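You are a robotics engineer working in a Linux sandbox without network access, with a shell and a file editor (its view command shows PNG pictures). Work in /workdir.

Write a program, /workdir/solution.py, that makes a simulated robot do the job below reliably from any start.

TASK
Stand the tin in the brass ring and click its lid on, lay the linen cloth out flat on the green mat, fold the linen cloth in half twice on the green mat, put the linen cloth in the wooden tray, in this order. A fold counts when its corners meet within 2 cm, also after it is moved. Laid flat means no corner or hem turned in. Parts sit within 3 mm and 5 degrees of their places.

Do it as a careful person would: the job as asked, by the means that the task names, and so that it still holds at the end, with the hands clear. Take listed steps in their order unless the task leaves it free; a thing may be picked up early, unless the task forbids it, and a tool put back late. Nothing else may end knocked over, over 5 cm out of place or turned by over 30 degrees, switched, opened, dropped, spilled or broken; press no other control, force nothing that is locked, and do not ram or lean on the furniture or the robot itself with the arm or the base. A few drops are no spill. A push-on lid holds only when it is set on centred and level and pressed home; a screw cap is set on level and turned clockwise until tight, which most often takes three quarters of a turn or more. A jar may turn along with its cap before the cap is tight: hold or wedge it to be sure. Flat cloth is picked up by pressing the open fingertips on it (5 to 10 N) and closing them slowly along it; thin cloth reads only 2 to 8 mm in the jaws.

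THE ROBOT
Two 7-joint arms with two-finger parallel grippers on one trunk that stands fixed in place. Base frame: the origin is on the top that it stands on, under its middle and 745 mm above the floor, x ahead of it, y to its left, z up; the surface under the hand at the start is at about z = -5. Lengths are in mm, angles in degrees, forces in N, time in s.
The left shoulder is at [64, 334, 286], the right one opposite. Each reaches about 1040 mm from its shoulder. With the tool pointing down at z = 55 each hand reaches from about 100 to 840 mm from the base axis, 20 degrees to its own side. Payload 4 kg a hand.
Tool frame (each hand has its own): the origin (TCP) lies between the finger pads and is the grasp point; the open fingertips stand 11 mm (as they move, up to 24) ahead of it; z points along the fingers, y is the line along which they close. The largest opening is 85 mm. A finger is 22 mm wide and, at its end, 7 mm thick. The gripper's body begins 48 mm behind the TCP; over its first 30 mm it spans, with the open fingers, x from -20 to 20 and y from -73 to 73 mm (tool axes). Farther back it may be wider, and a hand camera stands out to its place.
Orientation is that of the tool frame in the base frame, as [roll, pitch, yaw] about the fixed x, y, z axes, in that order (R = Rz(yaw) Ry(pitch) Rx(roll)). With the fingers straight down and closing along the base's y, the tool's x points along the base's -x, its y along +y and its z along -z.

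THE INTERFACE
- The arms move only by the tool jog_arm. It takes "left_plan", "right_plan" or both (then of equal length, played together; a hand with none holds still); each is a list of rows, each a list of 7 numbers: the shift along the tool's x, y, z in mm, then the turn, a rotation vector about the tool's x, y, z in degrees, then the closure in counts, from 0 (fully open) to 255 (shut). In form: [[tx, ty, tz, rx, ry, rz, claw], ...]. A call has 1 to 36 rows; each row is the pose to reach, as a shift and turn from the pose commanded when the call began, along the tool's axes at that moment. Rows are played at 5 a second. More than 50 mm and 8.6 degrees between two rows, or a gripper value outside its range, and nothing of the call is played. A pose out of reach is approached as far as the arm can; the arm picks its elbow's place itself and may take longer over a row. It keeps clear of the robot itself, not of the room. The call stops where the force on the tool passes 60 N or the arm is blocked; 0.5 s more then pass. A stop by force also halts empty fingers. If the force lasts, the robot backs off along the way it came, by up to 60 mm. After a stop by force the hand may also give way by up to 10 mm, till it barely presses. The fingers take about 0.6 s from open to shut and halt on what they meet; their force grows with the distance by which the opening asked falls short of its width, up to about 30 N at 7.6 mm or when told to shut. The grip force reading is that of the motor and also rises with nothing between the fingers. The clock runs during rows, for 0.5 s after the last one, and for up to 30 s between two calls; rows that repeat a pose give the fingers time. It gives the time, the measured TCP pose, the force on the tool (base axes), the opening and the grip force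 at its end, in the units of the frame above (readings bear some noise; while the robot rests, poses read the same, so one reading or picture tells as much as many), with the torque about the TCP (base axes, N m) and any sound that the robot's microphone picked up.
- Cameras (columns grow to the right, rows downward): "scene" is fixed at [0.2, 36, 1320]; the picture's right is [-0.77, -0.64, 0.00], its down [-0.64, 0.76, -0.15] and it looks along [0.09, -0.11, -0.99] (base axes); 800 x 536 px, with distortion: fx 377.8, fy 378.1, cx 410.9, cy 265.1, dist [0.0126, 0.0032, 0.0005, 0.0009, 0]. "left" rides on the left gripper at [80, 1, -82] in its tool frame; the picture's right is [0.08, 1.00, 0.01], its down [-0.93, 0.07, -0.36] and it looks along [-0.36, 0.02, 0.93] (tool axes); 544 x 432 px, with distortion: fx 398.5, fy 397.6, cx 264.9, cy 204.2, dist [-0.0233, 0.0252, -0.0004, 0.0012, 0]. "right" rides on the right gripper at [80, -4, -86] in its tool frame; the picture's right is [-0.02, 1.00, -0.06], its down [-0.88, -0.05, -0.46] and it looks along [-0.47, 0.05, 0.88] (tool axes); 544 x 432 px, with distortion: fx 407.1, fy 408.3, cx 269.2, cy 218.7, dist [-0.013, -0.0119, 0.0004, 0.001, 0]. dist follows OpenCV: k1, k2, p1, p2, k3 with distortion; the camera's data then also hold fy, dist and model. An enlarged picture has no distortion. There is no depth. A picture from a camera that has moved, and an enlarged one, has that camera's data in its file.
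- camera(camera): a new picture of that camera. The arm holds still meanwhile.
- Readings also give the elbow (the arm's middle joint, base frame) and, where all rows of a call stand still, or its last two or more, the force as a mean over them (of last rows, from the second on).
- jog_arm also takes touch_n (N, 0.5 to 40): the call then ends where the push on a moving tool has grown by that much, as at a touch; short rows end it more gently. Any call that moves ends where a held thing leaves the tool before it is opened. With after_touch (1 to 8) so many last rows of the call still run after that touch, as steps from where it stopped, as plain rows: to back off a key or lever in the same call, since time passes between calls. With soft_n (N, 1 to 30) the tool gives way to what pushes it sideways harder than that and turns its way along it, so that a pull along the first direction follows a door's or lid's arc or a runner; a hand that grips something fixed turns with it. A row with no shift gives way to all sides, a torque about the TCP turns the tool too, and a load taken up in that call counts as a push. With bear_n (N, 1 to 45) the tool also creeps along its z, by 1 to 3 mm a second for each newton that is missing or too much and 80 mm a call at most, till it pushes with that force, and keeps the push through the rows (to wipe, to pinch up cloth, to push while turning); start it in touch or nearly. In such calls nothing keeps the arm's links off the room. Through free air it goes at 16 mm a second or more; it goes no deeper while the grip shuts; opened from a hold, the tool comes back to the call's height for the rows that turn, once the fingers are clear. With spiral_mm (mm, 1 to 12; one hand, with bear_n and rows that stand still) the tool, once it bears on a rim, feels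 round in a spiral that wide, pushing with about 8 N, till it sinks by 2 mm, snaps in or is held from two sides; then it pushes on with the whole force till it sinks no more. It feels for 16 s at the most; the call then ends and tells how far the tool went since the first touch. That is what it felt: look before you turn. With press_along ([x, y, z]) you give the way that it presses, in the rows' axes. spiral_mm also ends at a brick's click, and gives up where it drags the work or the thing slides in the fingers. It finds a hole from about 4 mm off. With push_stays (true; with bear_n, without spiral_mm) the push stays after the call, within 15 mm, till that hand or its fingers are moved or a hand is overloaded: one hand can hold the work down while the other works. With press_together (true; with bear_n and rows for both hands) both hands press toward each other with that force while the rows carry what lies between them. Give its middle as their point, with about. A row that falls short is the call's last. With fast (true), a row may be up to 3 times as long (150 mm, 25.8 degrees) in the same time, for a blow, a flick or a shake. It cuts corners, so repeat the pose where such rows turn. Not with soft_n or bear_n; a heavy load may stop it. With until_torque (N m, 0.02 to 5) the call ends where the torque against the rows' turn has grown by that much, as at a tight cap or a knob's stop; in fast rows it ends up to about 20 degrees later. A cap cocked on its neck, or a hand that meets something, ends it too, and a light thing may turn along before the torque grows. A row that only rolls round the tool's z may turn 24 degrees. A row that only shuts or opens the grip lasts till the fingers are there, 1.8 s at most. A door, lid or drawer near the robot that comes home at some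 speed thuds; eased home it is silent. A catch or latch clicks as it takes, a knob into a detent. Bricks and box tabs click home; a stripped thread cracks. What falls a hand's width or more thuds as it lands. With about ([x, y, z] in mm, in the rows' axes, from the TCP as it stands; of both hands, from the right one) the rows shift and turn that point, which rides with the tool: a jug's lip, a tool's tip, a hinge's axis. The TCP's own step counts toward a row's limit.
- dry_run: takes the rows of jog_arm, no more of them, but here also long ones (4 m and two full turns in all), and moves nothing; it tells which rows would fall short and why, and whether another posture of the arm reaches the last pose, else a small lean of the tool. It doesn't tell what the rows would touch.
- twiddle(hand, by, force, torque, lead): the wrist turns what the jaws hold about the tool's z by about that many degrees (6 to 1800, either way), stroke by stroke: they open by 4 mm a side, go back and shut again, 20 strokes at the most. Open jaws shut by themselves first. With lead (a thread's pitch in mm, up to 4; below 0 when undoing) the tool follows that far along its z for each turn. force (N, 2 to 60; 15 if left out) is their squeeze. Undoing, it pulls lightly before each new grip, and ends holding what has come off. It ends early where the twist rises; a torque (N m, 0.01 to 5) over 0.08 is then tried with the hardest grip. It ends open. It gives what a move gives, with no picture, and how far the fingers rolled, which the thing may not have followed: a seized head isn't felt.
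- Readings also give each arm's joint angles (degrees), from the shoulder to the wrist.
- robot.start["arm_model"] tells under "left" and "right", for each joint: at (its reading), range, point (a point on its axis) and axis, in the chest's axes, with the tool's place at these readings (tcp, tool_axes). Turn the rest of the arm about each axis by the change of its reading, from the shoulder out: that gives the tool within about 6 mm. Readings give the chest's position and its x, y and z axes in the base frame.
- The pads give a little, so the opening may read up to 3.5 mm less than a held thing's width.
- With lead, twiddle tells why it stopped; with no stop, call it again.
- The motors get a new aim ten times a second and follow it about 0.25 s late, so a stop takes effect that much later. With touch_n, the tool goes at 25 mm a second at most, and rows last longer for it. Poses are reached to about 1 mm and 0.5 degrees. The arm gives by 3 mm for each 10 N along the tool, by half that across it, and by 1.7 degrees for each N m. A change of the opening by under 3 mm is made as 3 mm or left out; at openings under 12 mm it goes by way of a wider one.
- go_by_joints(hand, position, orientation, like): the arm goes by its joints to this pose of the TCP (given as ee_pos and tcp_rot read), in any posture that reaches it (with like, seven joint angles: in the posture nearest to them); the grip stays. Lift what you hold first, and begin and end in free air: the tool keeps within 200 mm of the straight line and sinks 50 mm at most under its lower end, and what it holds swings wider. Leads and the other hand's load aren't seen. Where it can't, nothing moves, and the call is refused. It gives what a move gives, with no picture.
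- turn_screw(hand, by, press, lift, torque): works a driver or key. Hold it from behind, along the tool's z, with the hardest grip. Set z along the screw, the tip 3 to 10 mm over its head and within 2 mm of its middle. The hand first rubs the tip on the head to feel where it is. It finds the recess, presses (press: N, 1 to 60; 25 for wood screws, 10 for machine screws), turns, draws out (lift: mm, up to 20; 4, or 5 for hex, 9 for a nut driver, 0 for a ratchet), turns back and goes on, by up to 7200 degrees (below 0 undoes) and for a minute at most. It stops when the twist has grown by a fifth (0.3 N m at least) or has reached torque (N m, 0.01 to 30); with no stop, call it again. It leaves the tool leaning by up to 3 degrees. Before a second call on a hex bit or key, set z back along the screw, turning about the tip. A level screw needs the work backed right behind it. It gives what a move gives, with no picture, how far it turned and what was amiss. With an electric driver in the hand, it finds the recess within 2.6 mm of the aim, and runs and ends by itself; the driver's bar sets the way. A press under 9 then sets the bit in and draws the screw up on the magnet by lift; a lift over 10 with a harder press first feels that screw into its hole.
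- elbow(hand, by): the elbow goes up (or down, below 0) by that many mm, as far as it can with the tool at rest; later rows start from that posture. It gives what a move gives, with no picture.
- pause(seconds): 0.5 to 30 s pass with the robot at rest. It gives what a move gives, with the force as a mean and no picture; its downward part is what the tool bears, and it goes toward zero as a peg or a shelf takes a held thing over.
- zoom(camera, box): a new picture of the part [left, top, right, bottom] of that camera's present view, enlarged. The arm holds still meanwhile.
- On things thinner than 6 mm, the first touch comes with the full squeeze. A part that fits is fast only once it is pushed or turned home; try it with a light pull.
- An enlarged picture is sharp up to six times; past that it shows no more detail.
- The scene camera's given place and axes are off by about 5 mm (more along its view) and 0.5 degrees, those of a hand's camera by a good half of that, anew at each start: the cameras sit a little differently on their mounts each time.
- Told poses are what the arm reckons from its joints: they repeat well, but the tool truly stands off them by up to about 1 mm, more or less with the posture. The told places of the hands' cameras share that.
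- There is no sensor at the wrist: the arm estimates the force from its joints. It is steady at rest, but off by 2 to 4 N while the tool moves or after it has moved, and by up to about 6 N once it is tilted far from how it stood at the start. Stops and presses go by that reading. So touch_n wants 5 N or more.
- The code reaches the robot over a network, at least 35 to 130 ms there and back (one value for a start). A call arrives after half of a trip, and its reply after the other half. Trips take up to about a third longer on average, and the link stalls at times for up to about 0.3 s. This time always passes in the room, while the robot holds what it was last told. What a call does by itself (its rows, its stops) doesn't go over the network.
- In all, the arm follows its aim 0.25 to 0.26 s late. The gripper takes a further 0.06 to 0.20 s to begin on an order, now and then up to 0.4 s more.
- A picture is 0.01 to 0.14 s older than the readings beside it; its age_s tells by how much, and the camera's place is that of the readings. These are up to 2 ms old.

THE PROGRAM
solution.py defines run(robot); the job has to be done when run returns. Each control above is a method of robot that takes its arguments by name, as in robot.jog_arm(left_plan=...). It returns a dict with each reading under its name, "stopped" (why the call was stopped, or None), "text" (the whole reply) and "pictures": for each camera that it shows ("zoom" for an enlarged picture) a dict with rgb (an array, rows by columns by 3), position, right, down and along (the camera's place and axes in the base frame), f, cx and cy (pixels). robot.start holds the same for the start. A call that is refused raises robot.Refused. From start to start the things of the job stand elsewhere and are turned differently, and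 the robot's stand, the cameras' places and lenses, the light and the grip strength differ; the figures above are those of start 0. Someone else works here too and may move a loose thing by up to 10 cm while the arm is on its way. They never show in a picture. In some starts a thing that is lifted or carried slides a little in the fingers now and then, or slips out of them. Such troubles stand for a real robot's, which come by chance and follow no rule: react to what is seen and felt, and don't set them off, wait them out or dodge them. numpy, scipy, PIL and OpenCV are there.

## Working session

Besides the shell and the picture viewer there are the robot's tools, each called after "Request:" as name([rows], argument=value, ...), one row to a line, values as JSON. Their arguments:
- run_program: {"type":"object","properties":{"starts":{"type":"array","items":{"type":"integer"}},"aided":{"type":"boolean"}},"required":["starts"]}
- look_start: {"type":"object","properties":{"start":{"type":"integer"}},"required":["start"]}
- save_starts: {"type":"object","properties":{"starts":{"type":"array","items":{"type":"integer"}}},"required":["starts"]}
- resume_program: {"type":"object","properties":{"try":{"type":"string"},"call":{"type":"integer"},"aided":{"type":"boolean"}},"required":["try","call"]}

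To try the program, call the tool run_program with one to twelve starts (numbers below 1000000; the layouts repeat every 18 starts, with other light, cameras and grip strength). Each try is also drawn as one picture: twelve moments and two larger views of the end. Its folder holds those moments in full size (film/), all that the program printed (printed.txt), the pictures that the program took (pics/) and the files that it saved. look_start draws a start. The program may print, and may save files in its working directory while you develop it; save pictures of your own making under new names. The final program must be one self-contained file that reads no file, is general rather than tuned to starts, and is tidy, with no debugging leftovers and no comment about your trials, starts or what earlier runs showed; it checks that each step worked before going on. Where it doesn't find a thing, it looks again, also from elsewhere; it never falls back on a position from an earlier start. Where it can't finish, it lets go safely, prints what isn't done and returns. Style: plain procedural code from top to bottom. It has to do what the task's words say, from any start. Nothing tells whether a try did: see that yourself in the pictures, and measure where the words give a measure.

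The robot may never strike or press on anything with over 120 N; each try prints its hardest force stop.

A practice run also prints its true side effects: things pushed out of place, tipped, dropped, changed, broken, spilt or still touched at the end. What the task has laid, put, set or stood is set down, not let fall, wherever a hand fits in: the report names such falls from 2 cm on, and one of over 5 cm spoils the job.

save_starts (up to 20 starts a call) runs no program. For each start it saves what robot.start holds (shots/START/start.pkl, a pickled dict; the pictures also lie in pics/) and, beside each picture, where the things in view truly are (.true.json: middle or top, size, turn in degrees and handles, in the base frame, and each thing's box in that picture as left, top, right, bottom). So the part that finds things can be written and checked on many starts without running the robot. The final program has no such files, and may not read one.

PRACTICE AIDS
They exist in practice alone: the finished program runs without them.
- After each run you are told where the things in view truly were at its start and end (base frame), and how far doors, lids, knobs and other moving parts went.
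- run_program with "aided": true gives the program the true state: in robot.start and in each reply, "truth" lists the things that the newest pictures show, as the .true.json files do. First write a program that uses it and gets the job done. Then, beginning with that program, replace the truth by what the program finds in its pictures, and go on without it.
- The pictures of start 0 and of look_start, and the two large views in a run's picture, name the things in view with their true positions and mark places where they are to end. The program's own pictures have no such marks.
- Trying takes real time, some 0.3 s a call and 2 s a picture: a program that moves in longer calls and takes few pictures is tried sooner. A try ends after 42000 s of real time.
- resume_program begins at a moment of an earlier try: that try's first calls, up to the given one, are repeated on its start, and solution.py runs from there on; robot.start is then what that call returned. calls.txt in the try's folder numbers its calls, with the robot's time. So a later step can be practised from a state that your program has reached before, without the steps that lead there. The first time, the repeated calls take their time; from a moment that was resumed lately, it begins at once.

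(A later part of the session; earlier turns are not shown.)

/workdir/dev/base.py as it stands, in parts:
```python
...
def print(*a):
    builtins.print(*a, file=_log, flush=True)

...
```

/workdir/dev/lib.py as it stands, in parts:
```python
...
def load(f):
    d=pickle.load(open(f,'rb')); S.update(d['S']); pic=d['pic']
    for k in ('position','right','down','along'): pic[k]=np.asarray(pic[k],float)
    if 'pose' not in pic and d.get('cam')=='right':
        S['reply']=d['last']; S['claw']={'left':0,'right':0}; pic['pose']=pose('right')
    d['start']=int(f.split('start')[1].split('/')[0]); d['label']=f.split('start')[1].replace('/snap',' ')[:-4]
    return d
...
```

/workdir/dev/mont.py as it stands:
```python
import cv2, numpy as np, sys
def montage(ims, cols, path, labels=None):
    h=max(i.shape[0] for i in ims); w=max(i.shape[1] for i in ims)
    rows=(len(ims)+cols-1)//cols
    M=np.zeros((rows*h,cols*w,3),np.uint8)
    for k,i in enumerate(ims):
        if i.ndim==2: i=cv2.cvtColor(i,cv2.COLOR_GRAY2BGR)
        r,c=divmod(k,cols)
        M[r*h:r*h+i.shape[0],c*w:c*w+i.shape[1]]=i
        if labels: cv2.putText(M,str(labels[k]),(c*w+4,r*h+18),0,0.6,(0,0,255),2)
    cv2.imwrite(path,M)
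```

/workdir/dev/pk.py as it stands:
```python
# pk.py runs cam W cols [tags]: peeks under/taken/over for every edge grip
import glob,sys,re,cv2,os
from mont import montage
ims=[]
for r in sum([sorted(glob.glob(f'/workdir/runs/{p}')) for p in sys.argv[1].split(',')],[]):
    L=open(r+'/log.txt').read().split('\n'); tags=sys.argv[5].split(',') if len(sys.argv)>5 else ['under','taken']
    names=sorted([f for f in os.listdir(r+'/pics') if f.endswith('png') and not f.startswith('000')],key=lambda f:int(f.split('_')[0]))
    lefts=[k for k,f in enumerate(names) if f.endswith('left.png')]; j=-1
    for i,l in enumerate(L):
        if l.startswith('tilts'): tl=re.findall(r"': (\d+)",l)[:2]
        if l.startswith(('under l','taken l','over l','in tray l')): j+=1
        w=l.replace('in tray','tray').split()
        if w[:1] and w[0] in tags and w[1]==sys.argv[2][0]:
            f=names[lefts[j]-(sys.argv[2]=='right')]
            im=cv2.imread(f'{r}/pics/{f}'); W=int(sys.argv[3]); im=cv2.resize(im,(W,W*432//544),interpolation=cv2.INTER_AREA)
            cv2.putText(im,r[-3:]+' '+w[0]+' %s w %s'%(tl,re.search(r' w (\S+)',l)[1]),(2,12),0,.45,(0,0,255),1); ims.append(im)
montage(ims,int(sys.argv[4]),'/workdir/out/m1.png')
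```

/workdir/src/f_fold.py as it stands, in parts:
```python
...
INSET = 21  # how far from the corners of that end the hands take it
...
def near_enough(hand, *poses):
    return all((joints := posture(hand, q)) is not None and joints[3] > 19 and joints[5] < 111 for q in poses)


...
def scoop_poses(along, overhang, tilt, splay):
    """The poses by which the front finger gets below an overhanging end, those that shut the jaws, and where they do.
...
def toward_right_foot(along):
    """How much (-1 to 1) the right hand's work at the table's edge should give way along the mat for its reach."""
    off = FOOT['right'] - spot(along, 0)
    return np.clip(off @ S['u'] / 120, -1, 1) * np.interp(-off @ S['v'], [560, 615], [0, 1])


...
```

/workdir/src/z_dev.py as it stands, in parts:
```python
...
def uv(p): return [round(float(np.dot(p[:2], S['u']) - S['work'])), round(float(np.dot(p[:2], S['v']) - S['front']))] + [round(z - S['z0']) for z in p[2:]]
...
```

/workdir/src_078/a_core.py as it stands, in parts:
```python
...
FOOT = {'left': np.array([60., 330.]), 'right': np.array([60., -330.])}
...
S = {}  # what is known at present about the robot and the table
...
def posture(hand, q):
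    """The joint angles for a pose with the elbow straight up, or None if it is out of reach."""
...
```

View /workdir/out/m1.png

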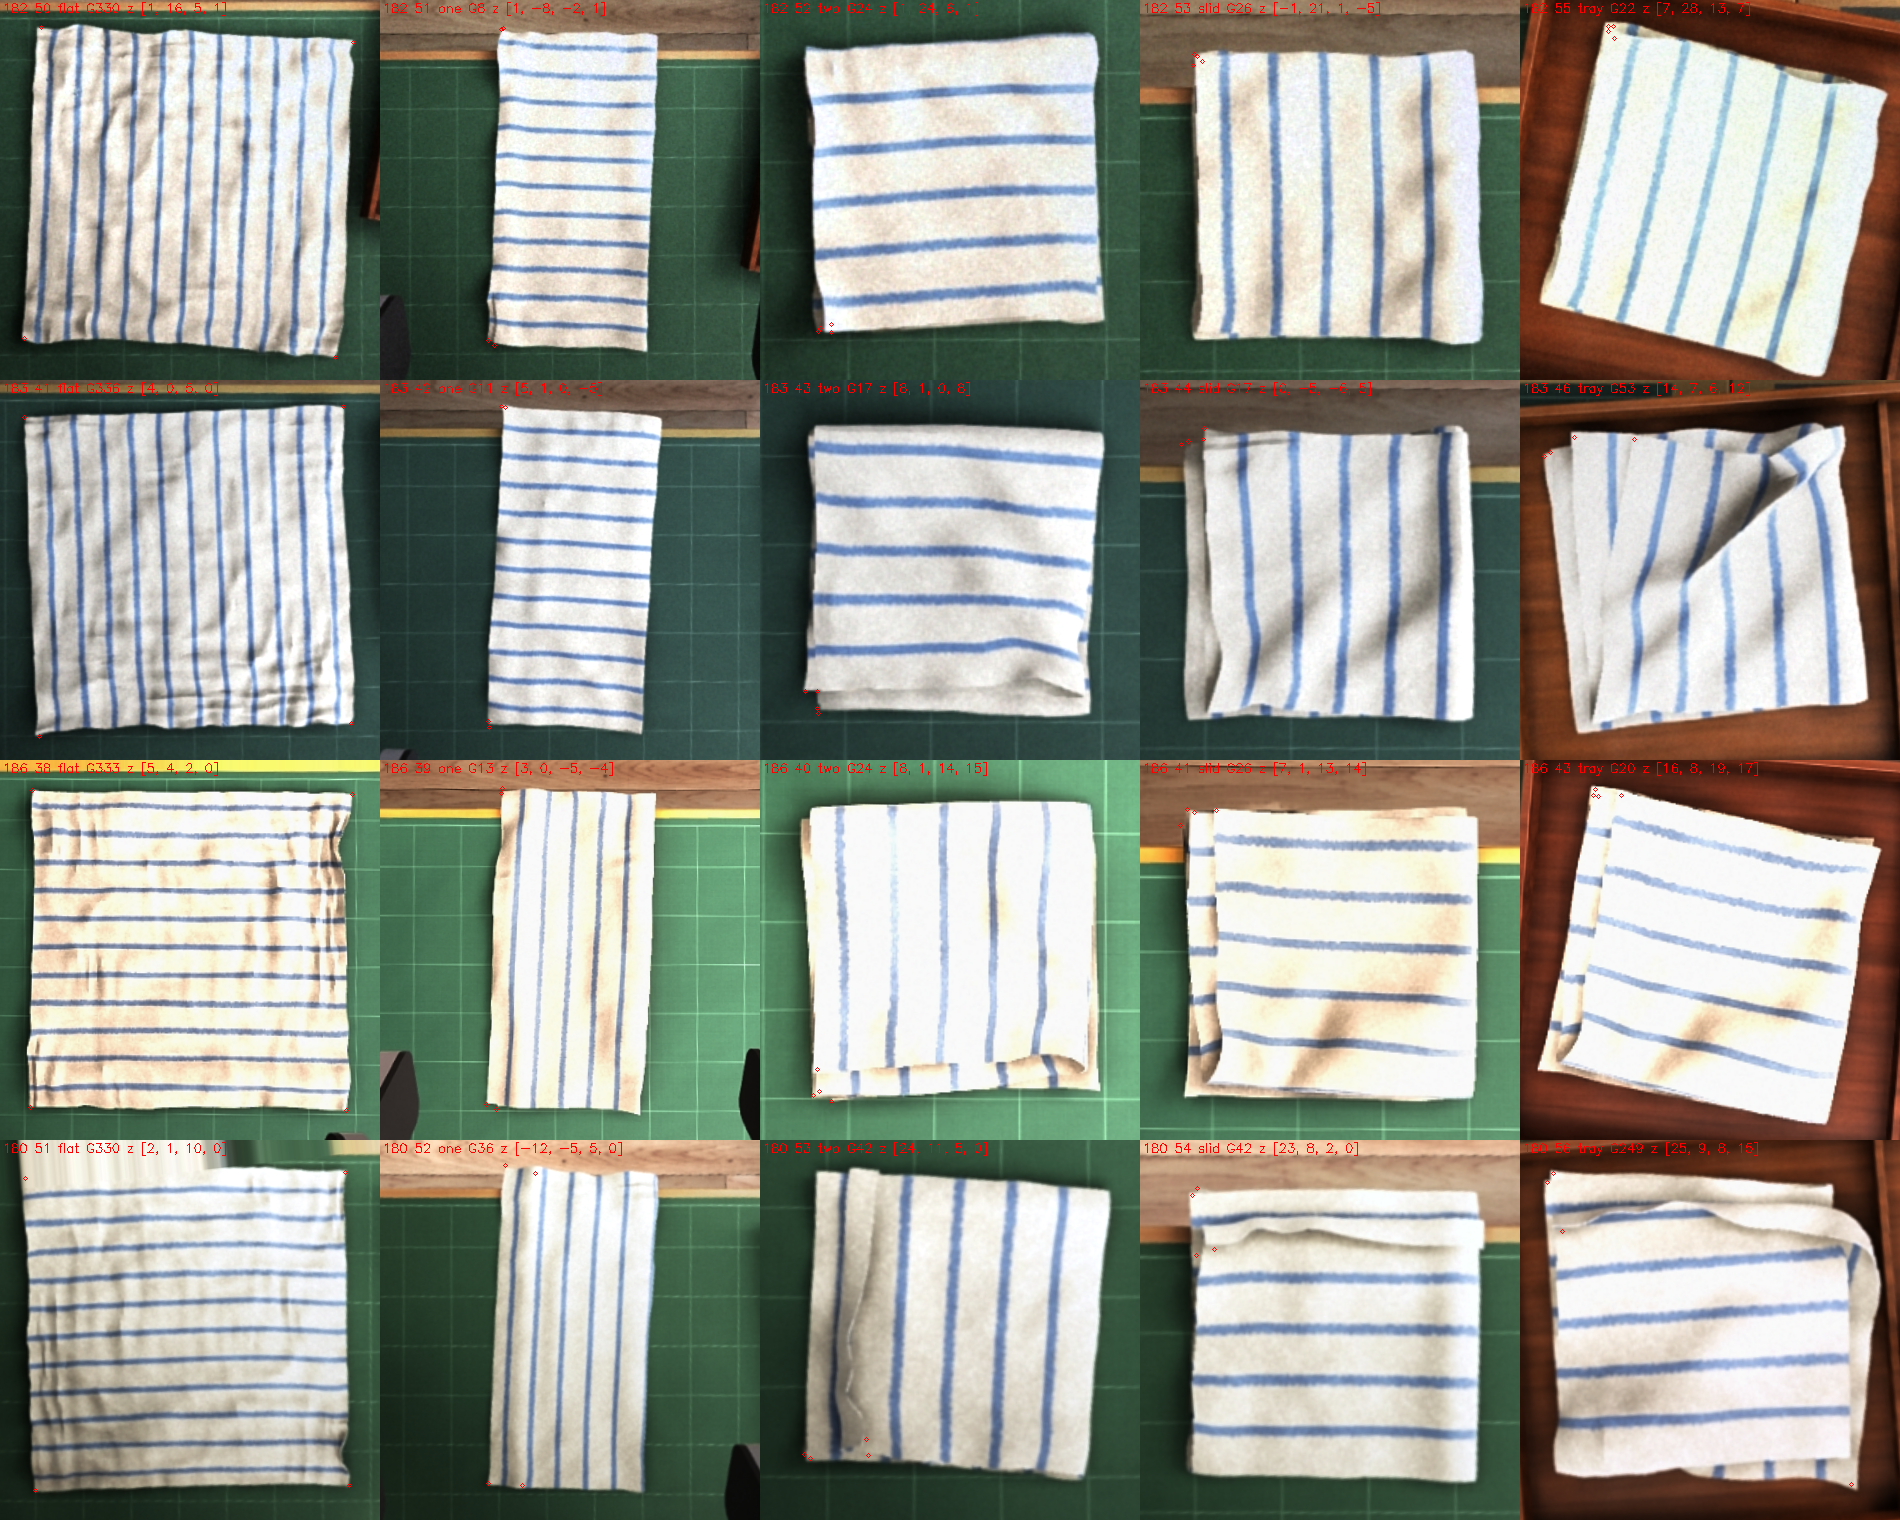

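```bash
cd /workdir/dev; grep -n "^tilts" -A22 ../runs/079_start183/log.txt | tail -24 | cut -c1-190; python3 pk.py '079*183,079*186,079*197' left 380 5 under,taken,over,tray; cat > t36.py <<'E'
import os; os.environ['QUIET']='1'
from lib import *
for st in (180,182,183,185,186,187,188,192,193,195,197):
    load(f'/workdir/runs/079_start{st}/snap30.pkl')
    along = S['work'] - 84 + 55 * toward_right_foot(S['work'] - 35)+168-INSET
    out=[]
    for splay in (0,14,22,30,38):
        for tilt in range(90,30,-1):
            a,s,_=scoop_poses(along,22,tilt,splay)
            if near_enough('left',*a,*s): break
        out.append(tilt)
    print(st,uv(FOOT['left']),round(along-S['work']),out,posture('left',s[-1]).round())
E
python3 t36.py
```

```text
262-NOTE excess [2.0, -1.0] wavy 2 blunt 2 gap 17
--
268:tilts {'left': 60, 'right': 14} {'right': 3, 'left': 17}
269-under l t 1061.9 rt 1775 call 430 [350.4, 245.7, 36.4, 154.9, -16.5, -59.1, 45.0] F [0.1, 2.2, -1.4] w 69.9 0.0 J [-28, 60, -2, 113, -44, 65, 92]
270-under r t 1061.9 rt 1775 call 430 [458.0, 173.1, 17.1, 144.9, -5.8, -13.4, 141.0] F [1.4, 0.1, 1.2] w 37.7 0.1 J [54, 77, 2, 25, 2, 92, -88]
271-CLOTH 0.26 top 17 [[147, 30, 14], [157, 24, 10], [161, 21, 5], [147, 23, 14]]
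272-CLOTH 0.26 top 17 [[147, 30, 14], [157, 24, 10], [161, 21, 5], [147, 23, 14]]
273-taken l t 1067.0 rt 1798 call 433 [362.6, 265.0, 12.0, 154.2, -17.2, -59.8, 255.0] F [-0.4, 0.7, 5.3] w 3.5 25.6 J [-29, 65, -2, 107, -42, 68, 92]
274-taken r t 1067.0 rt 1798 call 433 [447.4, 160.0, 25.8, 145.4, -5.5, -13.1, 255.0] F [-0.6, 2.0, 0.3] w 2.9 25.9 J [54, 71, 2, 36, 2, 86, -88]
275-CLOTH 0.24 top 32 [[146, 32, 13], [155, 26, 10], [160, 23, 7], [145, 26, 11]]
276-CLOTH 0.24 top 32 [[146, 32, 14], [155, 26, 10], [160, 23, 7], [145, 26, 11]]
277-hung l t 1071.5 rt 1821 call 436 [390.4, 145.9, 206.1, 148.8, 0.8, -29.3, 255.0] F [1.5, 1.8, -1.7] w 3.2 26.1 J [2, 14, -5, 120, -38, 49, 52]
278-hung r t 1071.5 rt 1821 call 436 [477.7, 45.4, 188.4, 144.2, 2.5, -1.9, 255.0] F [-1.2, 2.7, -0.2] w 2.9 26.0 J [44, 39, 2, 72, 2, 68, -80]
279-CLOTH 0.09 top 206 [[55, -49, 206], [64, -50, 201], [68, -51, 197], [55, -51, 201]]
280-in tray l t 1082.4 rt 1872 call 440 [633.2, -36.6, 37.7, 152.2, 2.3, -30.4, 255.0] F [0.5, 0.1, 8.1] w 3.5 25.6 J [17, 59, -8, 71, -33, 42, 31]
281-in tray r t 1082.4 rt 1872 call 440 [730.9, -129.8, 33.1, 148.3, 2.9, -1.6, 255.0] F [0.7, 1.0, 1.3] w 2.9 26.1 J [18, 68, 2, 41, 1, 69, -49]
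282-CLOTH 0.23 top 40 [[-249, -57, 36], [-240, -60, 31], [-236, -61, 27], [-250, -60, 32]]
283-TRAY
284-  snap 46 bay call 448 t 1097.0
285-CLOTH 0.26 top 45 [[-248, -33, 14], [-235, -41, 7], [-232, -43, 6], [-283, -34, 12]]
286-   seen [160.0, 166.0, 156.0, 171.0] skew 10 0 wavy 6.7 blunt 7.5 hidden 0 [[-231, -34], [-250, -203], [-419, -184], [-400, -28]]
287-NOTE excess [1.0, 0.0, -11.0, -0.0] wavy 7 blunt 7 gap 53
288-END l t 1097.0 rt 1891 call 448 [449.6, 400.0, 230.5, 152.0, 0.1, -0.0, 0.0] F [1.7, -1.2, -0.6] w 85.3 0.2 J [-10, 16, 0, 102, 0, 62, 39]
289-END r t 1097.0 rt 1891 call 448 [621.9, -184.0, 253.5, 234.8, 9.7, 13.2, 0.0] F [2.4, 1.0, 0.7] w 85.3 0.1 J [7, 31, -2, 77, -12, 61, 51]
180 [483, -61] 63 [84, 90, 90, 90, 90] [-17.  87.   0.  96. -70.  89.  92.]
182 [503, -108] 63 [77, 89, 90, 90, 90] [-12.  87.   0.  86. -69.  92.  84.]
183 [431, -87] 102 [86, 90, 90, 90, 90] [-36.  87.   0.  99. -57.  87.  95.]
185 [556, -58] 63 [80, 90, 90, 90, 90] [  0.  87.   0.  88. -78.  91.  85.]
186 [452, -65] 84 [86, 90, 90, 90, 90] [-28.  87.   0.  99. -63.  87.  96.]
187 [496, -72] 63 [81, 90, 90, 90, 90] [ -9.  86.   0.  93. -71.  90.  90.]
188 [573, -109] 63 [72, 87, 90, 90, 90] [  5.  88.   0.  78. -76.  93.  77.]
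192 [558, -51] 63 [81, 90, 90, 90, 90] [  4.  87.   0.  89. -79.  91.  86.]
193 [553, -97] 63 [74, 89, 90, 90, 90] [  3.  87.   0.  83. -75.  93.  80.]
195 [487, -87] 78 [81, 90, 90, 90, 90] [-20.  87.   0.  93. -67.  90.  90.]
197 [415, -478] 8 [31, 31, 32, 41, 46] [  4.  87.   0.  25. -49.  98.  64.]
```

View /workdir/out/m1.png

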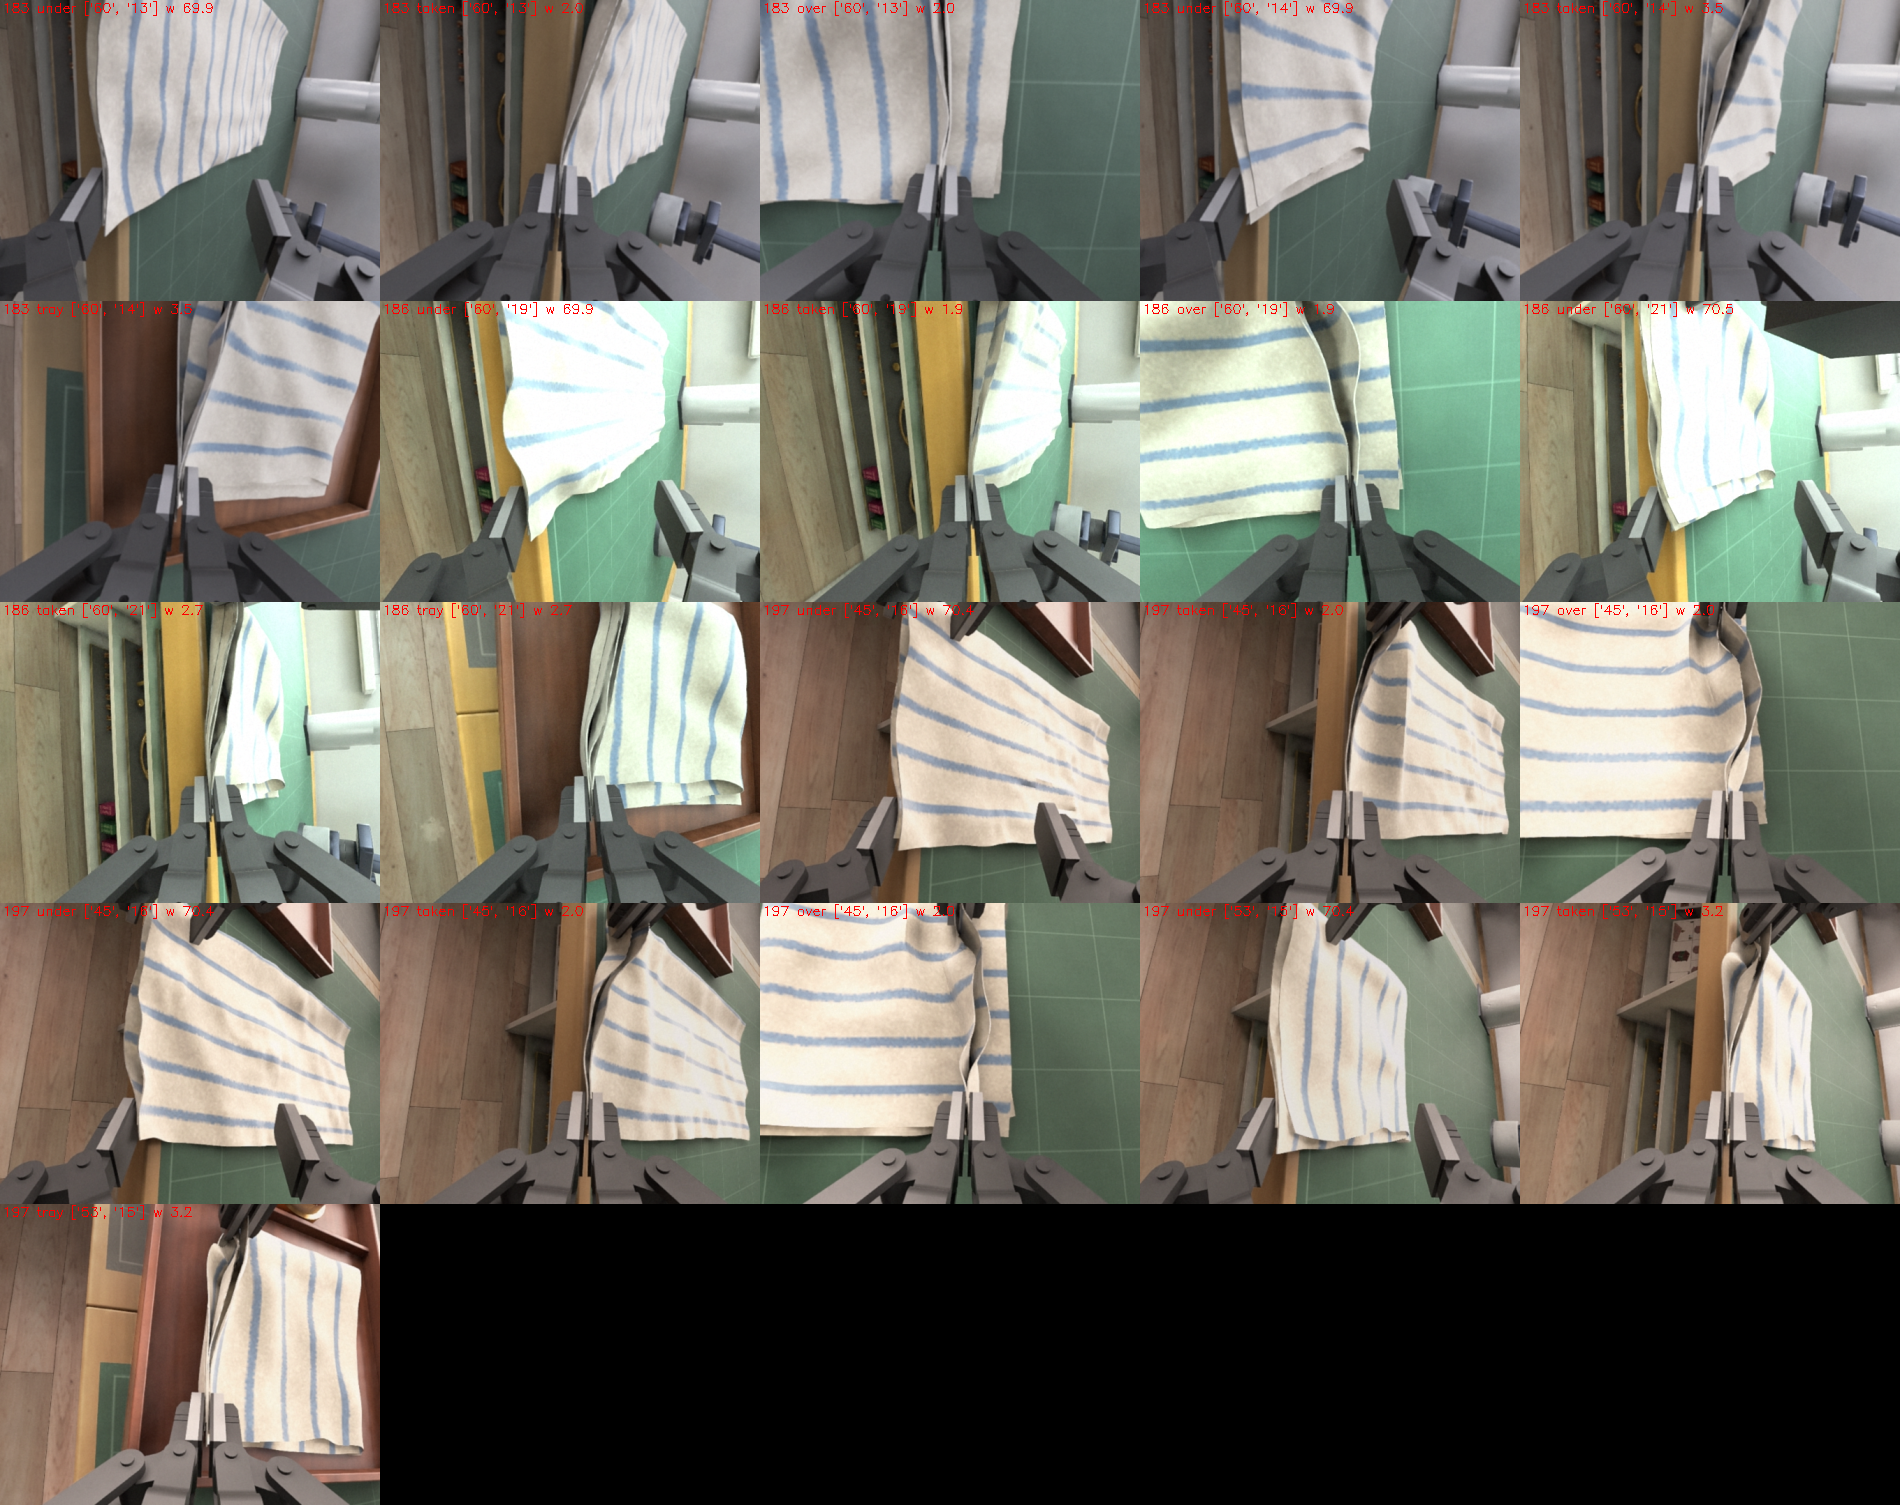

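```bash
cd /workdir && cp -r src src_079 && wc -l src/*.py && cat src/a_core.py
```

```text
  270 src/a_core.py
  264 src/b_vision.py
  269 src/c_tin.py
  174 src/d_clothsee.py
  494 src/e_cloth.py
  289 src/f_fold.py
   55 src/y_run.py
   73 src/z_dev.py
 1888 total
"""Stand the tin in the ring and click its lid on, spread the cloth, fold it twice and lay it in the tray.

A pose is an array [x, y, z, yaw, lean x, lean y, claw] in the base frame. The lean is the way and the
angle by which the fingers point off the vertical; the jaws close across the direction of the yaw.
On the table, `u` runs along the mat away from the tray and `v` across it toward its free front edge.
"""
from contextlib import suppress
from itertools import permutations, product

import cv2
import numpy as np
from scipy import ndimage
from scipy.optimize import least_squares
from scipy.spatial.transform import Rotation

HANDS = ('left', 'right')
FOOT = {'left': np.array([60., 330.]), 'right': np.array([60., -330.])}
SHOULDER_Z, UPPER_ARM, FOREARM, WRIST_TO_TCP = 286., 421., 314.5, 309.5

S = {}  # what is known at present about the robot and the table


class GiveUp(Exception):
    """A step could not be brought to its end."""


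class Mishap(Exception):
    """The cloth slipped or came to lie badly, so that the work on it has to begin again."""


# ---------------------------------------------------------------- geometry

def length(v):
    return float(np.linalg.norm(v))


def unit(v):
    return np.asarray(v, float) / (length(v) + 1e-12)


def heading(v):
    return float(np.degrees(np.arctan2(v[1], v[0])))


def way(angle):
    return np.stack([np.cos(np.radians(angle)), np.sin(np.radians(angle))], -1)


def wrap(angle, period=360.):
    return (angle + period / 2) % period - period / 2


def cross(a, b):
    return a[..., 0] * b[..., 1] - a[..., 1] * b[..., 0]


def lifted(xy, z):
    xy = np.asarray(xy, float)
    return np.concatenate([xy, np.full(xy.shape[:-1] + (1,), z)], -1)


def spot(along, out):
    """The point that lies `along` the mat and `out` beyond its front edge."""
    return S['u'] * along + S['v'] * (S['front'] + out)


def tool_axes(q):
    turn = Rotation.from_rotvec([q[5], -q[4], 0], degrees=True) * Rotation.from_euler('z', q[3], degrees=True)
    return turn.as_matrix() @ np.diag([-1., 1., -1.])


def yaw_and_lean(axes):
    z = axes[:, 2]
    lean = unit(z[:2]) * np.degrees(np.arctan2(length(z[:2]), -z[2]))
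    upright = Rotation.from_rotvec([lean[1], -lean[0], 0], degrees=True).as_matrix().T @ axes
    return heading(-upright[:, 0]), lean


def claw(opening):
    return float(np.clip((85 - opening) * 3, 0, 255))


def tip_ahead(opening):
    """How far the fingertips stand ahead of the TCP."""
    return float(np.interp(opening, [0, 20, 35, 50, 70, 85], [23.9, 23.7, 22.6, 20.6, 16.3, 11]))


def tip_pose(xy, height, yaw, opening, lean=(0, 0)):
    """The pose with the fingertips round xy and their lowest edge at this height over the mat."""
    q = np.array([0, 0, 0, yaw, *lean, claw(opening)], float)
    axes = tool_axes(q)
    z = S['z0'] + height + 11 * abs(axes[2, 0]) + (opening / 2 + 7) * abs(axes[2, 1])
    q[:3] = lifted(xy, z) - axes[:, 2] * tip_ahead(opening)
    return q


def tip_place(q):
    return (q[:3] + tool_axes(q)[:, 2] * tip_ahead(85 - q[6] / 3))[:2]


def wrist(q):
    return q[:3] - WRIST_TO_TCP * tool_axes(q)[:, 2]


def middle_yaw(hand, xy):
    """The yaw at which the last joint is in the middle of its range."""
    return heading(np.asarray(xy[:2]) - FOOT[hand]) + 180


def posture(hand, q):
    """The joint angles for a pose with the elbow straight up, or None if it is out of reach."""
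    w = wrist(q) - lifted(FOOT[hand], SHOULDER_Z)
    a, b, d = UPPER_ARM, FOREARM, length(w)
    if not a - b < d < a + b:
        return None
    elbow = 180 - np.degrees(np.arccos((a * a + b * b - d * d) / (2 * a * b)))
    shoulder = np.degrees(np.arctan2(length(w[:2]), w[2]) - np.arccos((a * a + d * d - b * b) / (2 * a * d)))
    forearm = Rotation.from_euler('ZY', [heading(w), shoulder + elbow], degrees=True)
    rest = forearm.inv() * Rotation.from_matrix(tool_axes(q) @ np.diag([-1, -1, 1]))
    j5, j6, j7 = rest.as_euler('ZYZ', degrees=True)
    side = -1 if hand == 'left' else 1
    return np.array([side * heading(w), shoulder, 0, elbow, -side * j5, j6, -side * j7])


def in_reach(hand, q):
    j = posture(hand, q)
    return (j is not None and j[1] > -20 and 18 < j[3] < 142 and 8 < j[5] < 113 and abs(j[4]) < 150
            and abs(j[6]) < 168 and abs(q[3] - middle_yaw(hand, wrist(q))) < 185)


def hold_pose(hand, xy, height, yaw, opening=0, lean=(0, 0)):
    """Like tip_pose, leaning toward the arm's foot or away from it as far as the reach asks."""
    outward = unit(xy - FOOT[hand])
    for slant in sorted(range(-25, 41), key=abs):
        q = tip_pose(xy, height, yaw, opening, lean + outward * slant)
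        joints = posture(hand, q)
        if joints is not None and 24 < joints[3] < 140 and joints[5] < 111:
            break
    return q


def raised(hand, q, height=115):
    """A pose within reach that has the fingertips straight above those of q."""
    return hold_pose(hand, tip_place(q), height, q[3], 85 - q[6] / 3, q[4:6])


# ---------------------------------------------------------------- moving the arms

def pose(hand):
    """The measured pose, with the yaw unwound by the last joint and the claw as last ordered."""
    reply = S['reply']
    place = np.array(reply[hand + '_ee_pos'], float)
    axes = Rotation.from_euler('xyz', reply[hand + '_tcp_rot'], degrees=True).as_matrix()
    yaw, lean = yaw_and_lean(axes)
    joints = reply[hand + '_joint angles']
    wound = (joints[6] + wrap(joints[4]) * np.cos(np.radians(joints[5]))) * (1 if hand == 'left' else -1)
    guess = middle_yaw(hand, place - WRIST_TO_TCP * axes[:, 2]) - wound
    return np.array([*place, guess + wrap(yaw - guess), *lean, S['claw'][hand]])


def opening(hand):
    return S['reply'][hand + '_width']


def changed(q, xy=None, height=None, rise=0, opening=None):
    """A copy of a pose, or of a hand's present pose, with some of its parts changed."""
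    q = pose(q) if isinstance(q, str) else q.copy()
    if xy is not None:
        q[:2] = xy
    if height is not None:
        q[2] = S['z0'] + height
    if opening is not None:
        q[6] = claw(opening)
    q[2] += rise
    return q


def play(paths, **options):
    """Play a list of poses for one hand or both, a pose a row. Returns why it stopped early, or None."""
    count = max(map(len, paths.values()))
    begin = {hand: changed(hand, rise=-S['pressed'][hand]) for hand in paths}
    for first in range(0, count, 36):
        plans = {}
        for hand, path in paths.items():
            part = [path[min(k, len(path) - 1)] for k in range(first, min(count, first + 36))]
            back = tool_axes(begin[hand]).T
            plans[hand + '_plan'] = [
                np.r_[back @ (q - begin[hand])[:3],
                      Rotation.from_matrix(back @ tool_axes(q)).as_rotvec(degrees=True),
                      np.clip(q[6], 0, 255)].tolist() for q in part]
            begin[hand] = part[-1]
            S['claw'][hand] = part[-1][6]
        S['reply'] = S['robot'].jog_arm(**plans, **options)
        log_reply()
        stopped = S['reply']['stopped']
        S['heard'] += str(S['reply'].get('heard', ''))
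        for hand in paths:
            short = pose(hand)[2] - begin[hand][2]
            S['pressed'][hand] = short if .4 < short < 15 and not stopped and 'bear_n' not in options else 0
        if stopped:
            return stopped
    return None


def in_step(targets, step, turn):
    """Rows through the way points, such that the hands pass their way points together."""
    now = {hand: changed(hand, rise=-S['pressed'][hand]) for hand in targets[0]}
    paths = {hand: [] for hand in now}
    for target in targets:
        shifts = {hand: target[hand] - now[hand] for hand in now}
        rows = max(max(length(d[:3]) / step, (abs(d[3]) + length(d[4:6])) / turn) for d in shifts.values())
        rows = int(rows) + 1
        for hand in now:
            paths[hand] += [now[hand] + shifts[hand] * (k + 1) / rows for k in range(rows)]
        now = target
    return paths


def move(hand, *points, step=35, **options):
    return play(in_step([{hand: q} for q in points], step, 7), **options)


def carry(targets, step=30):
    """Move through way points ({hand: pose} each) with rounded corners and gentle starts and stops."""
    paths = in_step(targets, step, 7)
    for hand, path in paths.items():
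        padded = np.array([changed(hand, rise=-S['pressed'][hand])] * 4 + path + [path[-1]] * 4)
        paths[hand] = [padded[k:k + 5].mean(0) for k in range(len(padded) - 4)]
    if play(paths):
        raise Mishap('a move with the cloth was stopped')


def rise(hand):
    for _ in range(2):
        if pose(hand)[2] < S['z0'] + 115:
            move(hand, raised(hand, pose(hand)))


def jump(hand, q):
    """Take an empty hand through free air to a pose, in the arm's standard posture."""
    joints = posture(hand, q)
    if joints is None:
        raise GiveUp('a pose is out of the %s arm\'s reach' % hand)
    if abs(joints[4]) > 100:
        joints[4:] = wrap(joints[4] + 180), -joints[5], wrap(joints[6] + 180)
    rise(hand)
    angles = Rotation.from_matrix(tool_axes(q)).as_euler('xyz', degrees=True)
    try:
        S['reply'] = S['robot'].go_by_joints(hand=hand, position=q[:3].tolist(), orientation=angles.tolist(),
                                             like=joints.tolist())
        log_reply()
    except S['robot'].Refused:
        log('   refused', hand, q.round(), sys.exc_info()[1])
        move(hand, q)
    if abs(S['claw'][hand] - q[6]) > 1:
        play({hand: [np.r_[pose(hand)[:6], q[6]]]})


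def touch_down(hand, q, beyond=8, force=5):
    """Go down onto the pose, and a little beyond it, until something is felt."""
    return move(hand, changed(q, rise=-beyond), step=2, touch_n=force) is not None


def park(hand):
    xy = np.array([450., 400.]) if hand == 'left' else FOOT[hand] + way(heading(-S['u']) + 25) * 470
    middle = middle_yaw(hand, xy)
    if length(pose(hand)[:2] - xy) > 30:
        jump(hand, np.array([*xy, 230, np.clip(pose(hand)[3], middle - 90, middle + 90), 0, 0, 0]))
```

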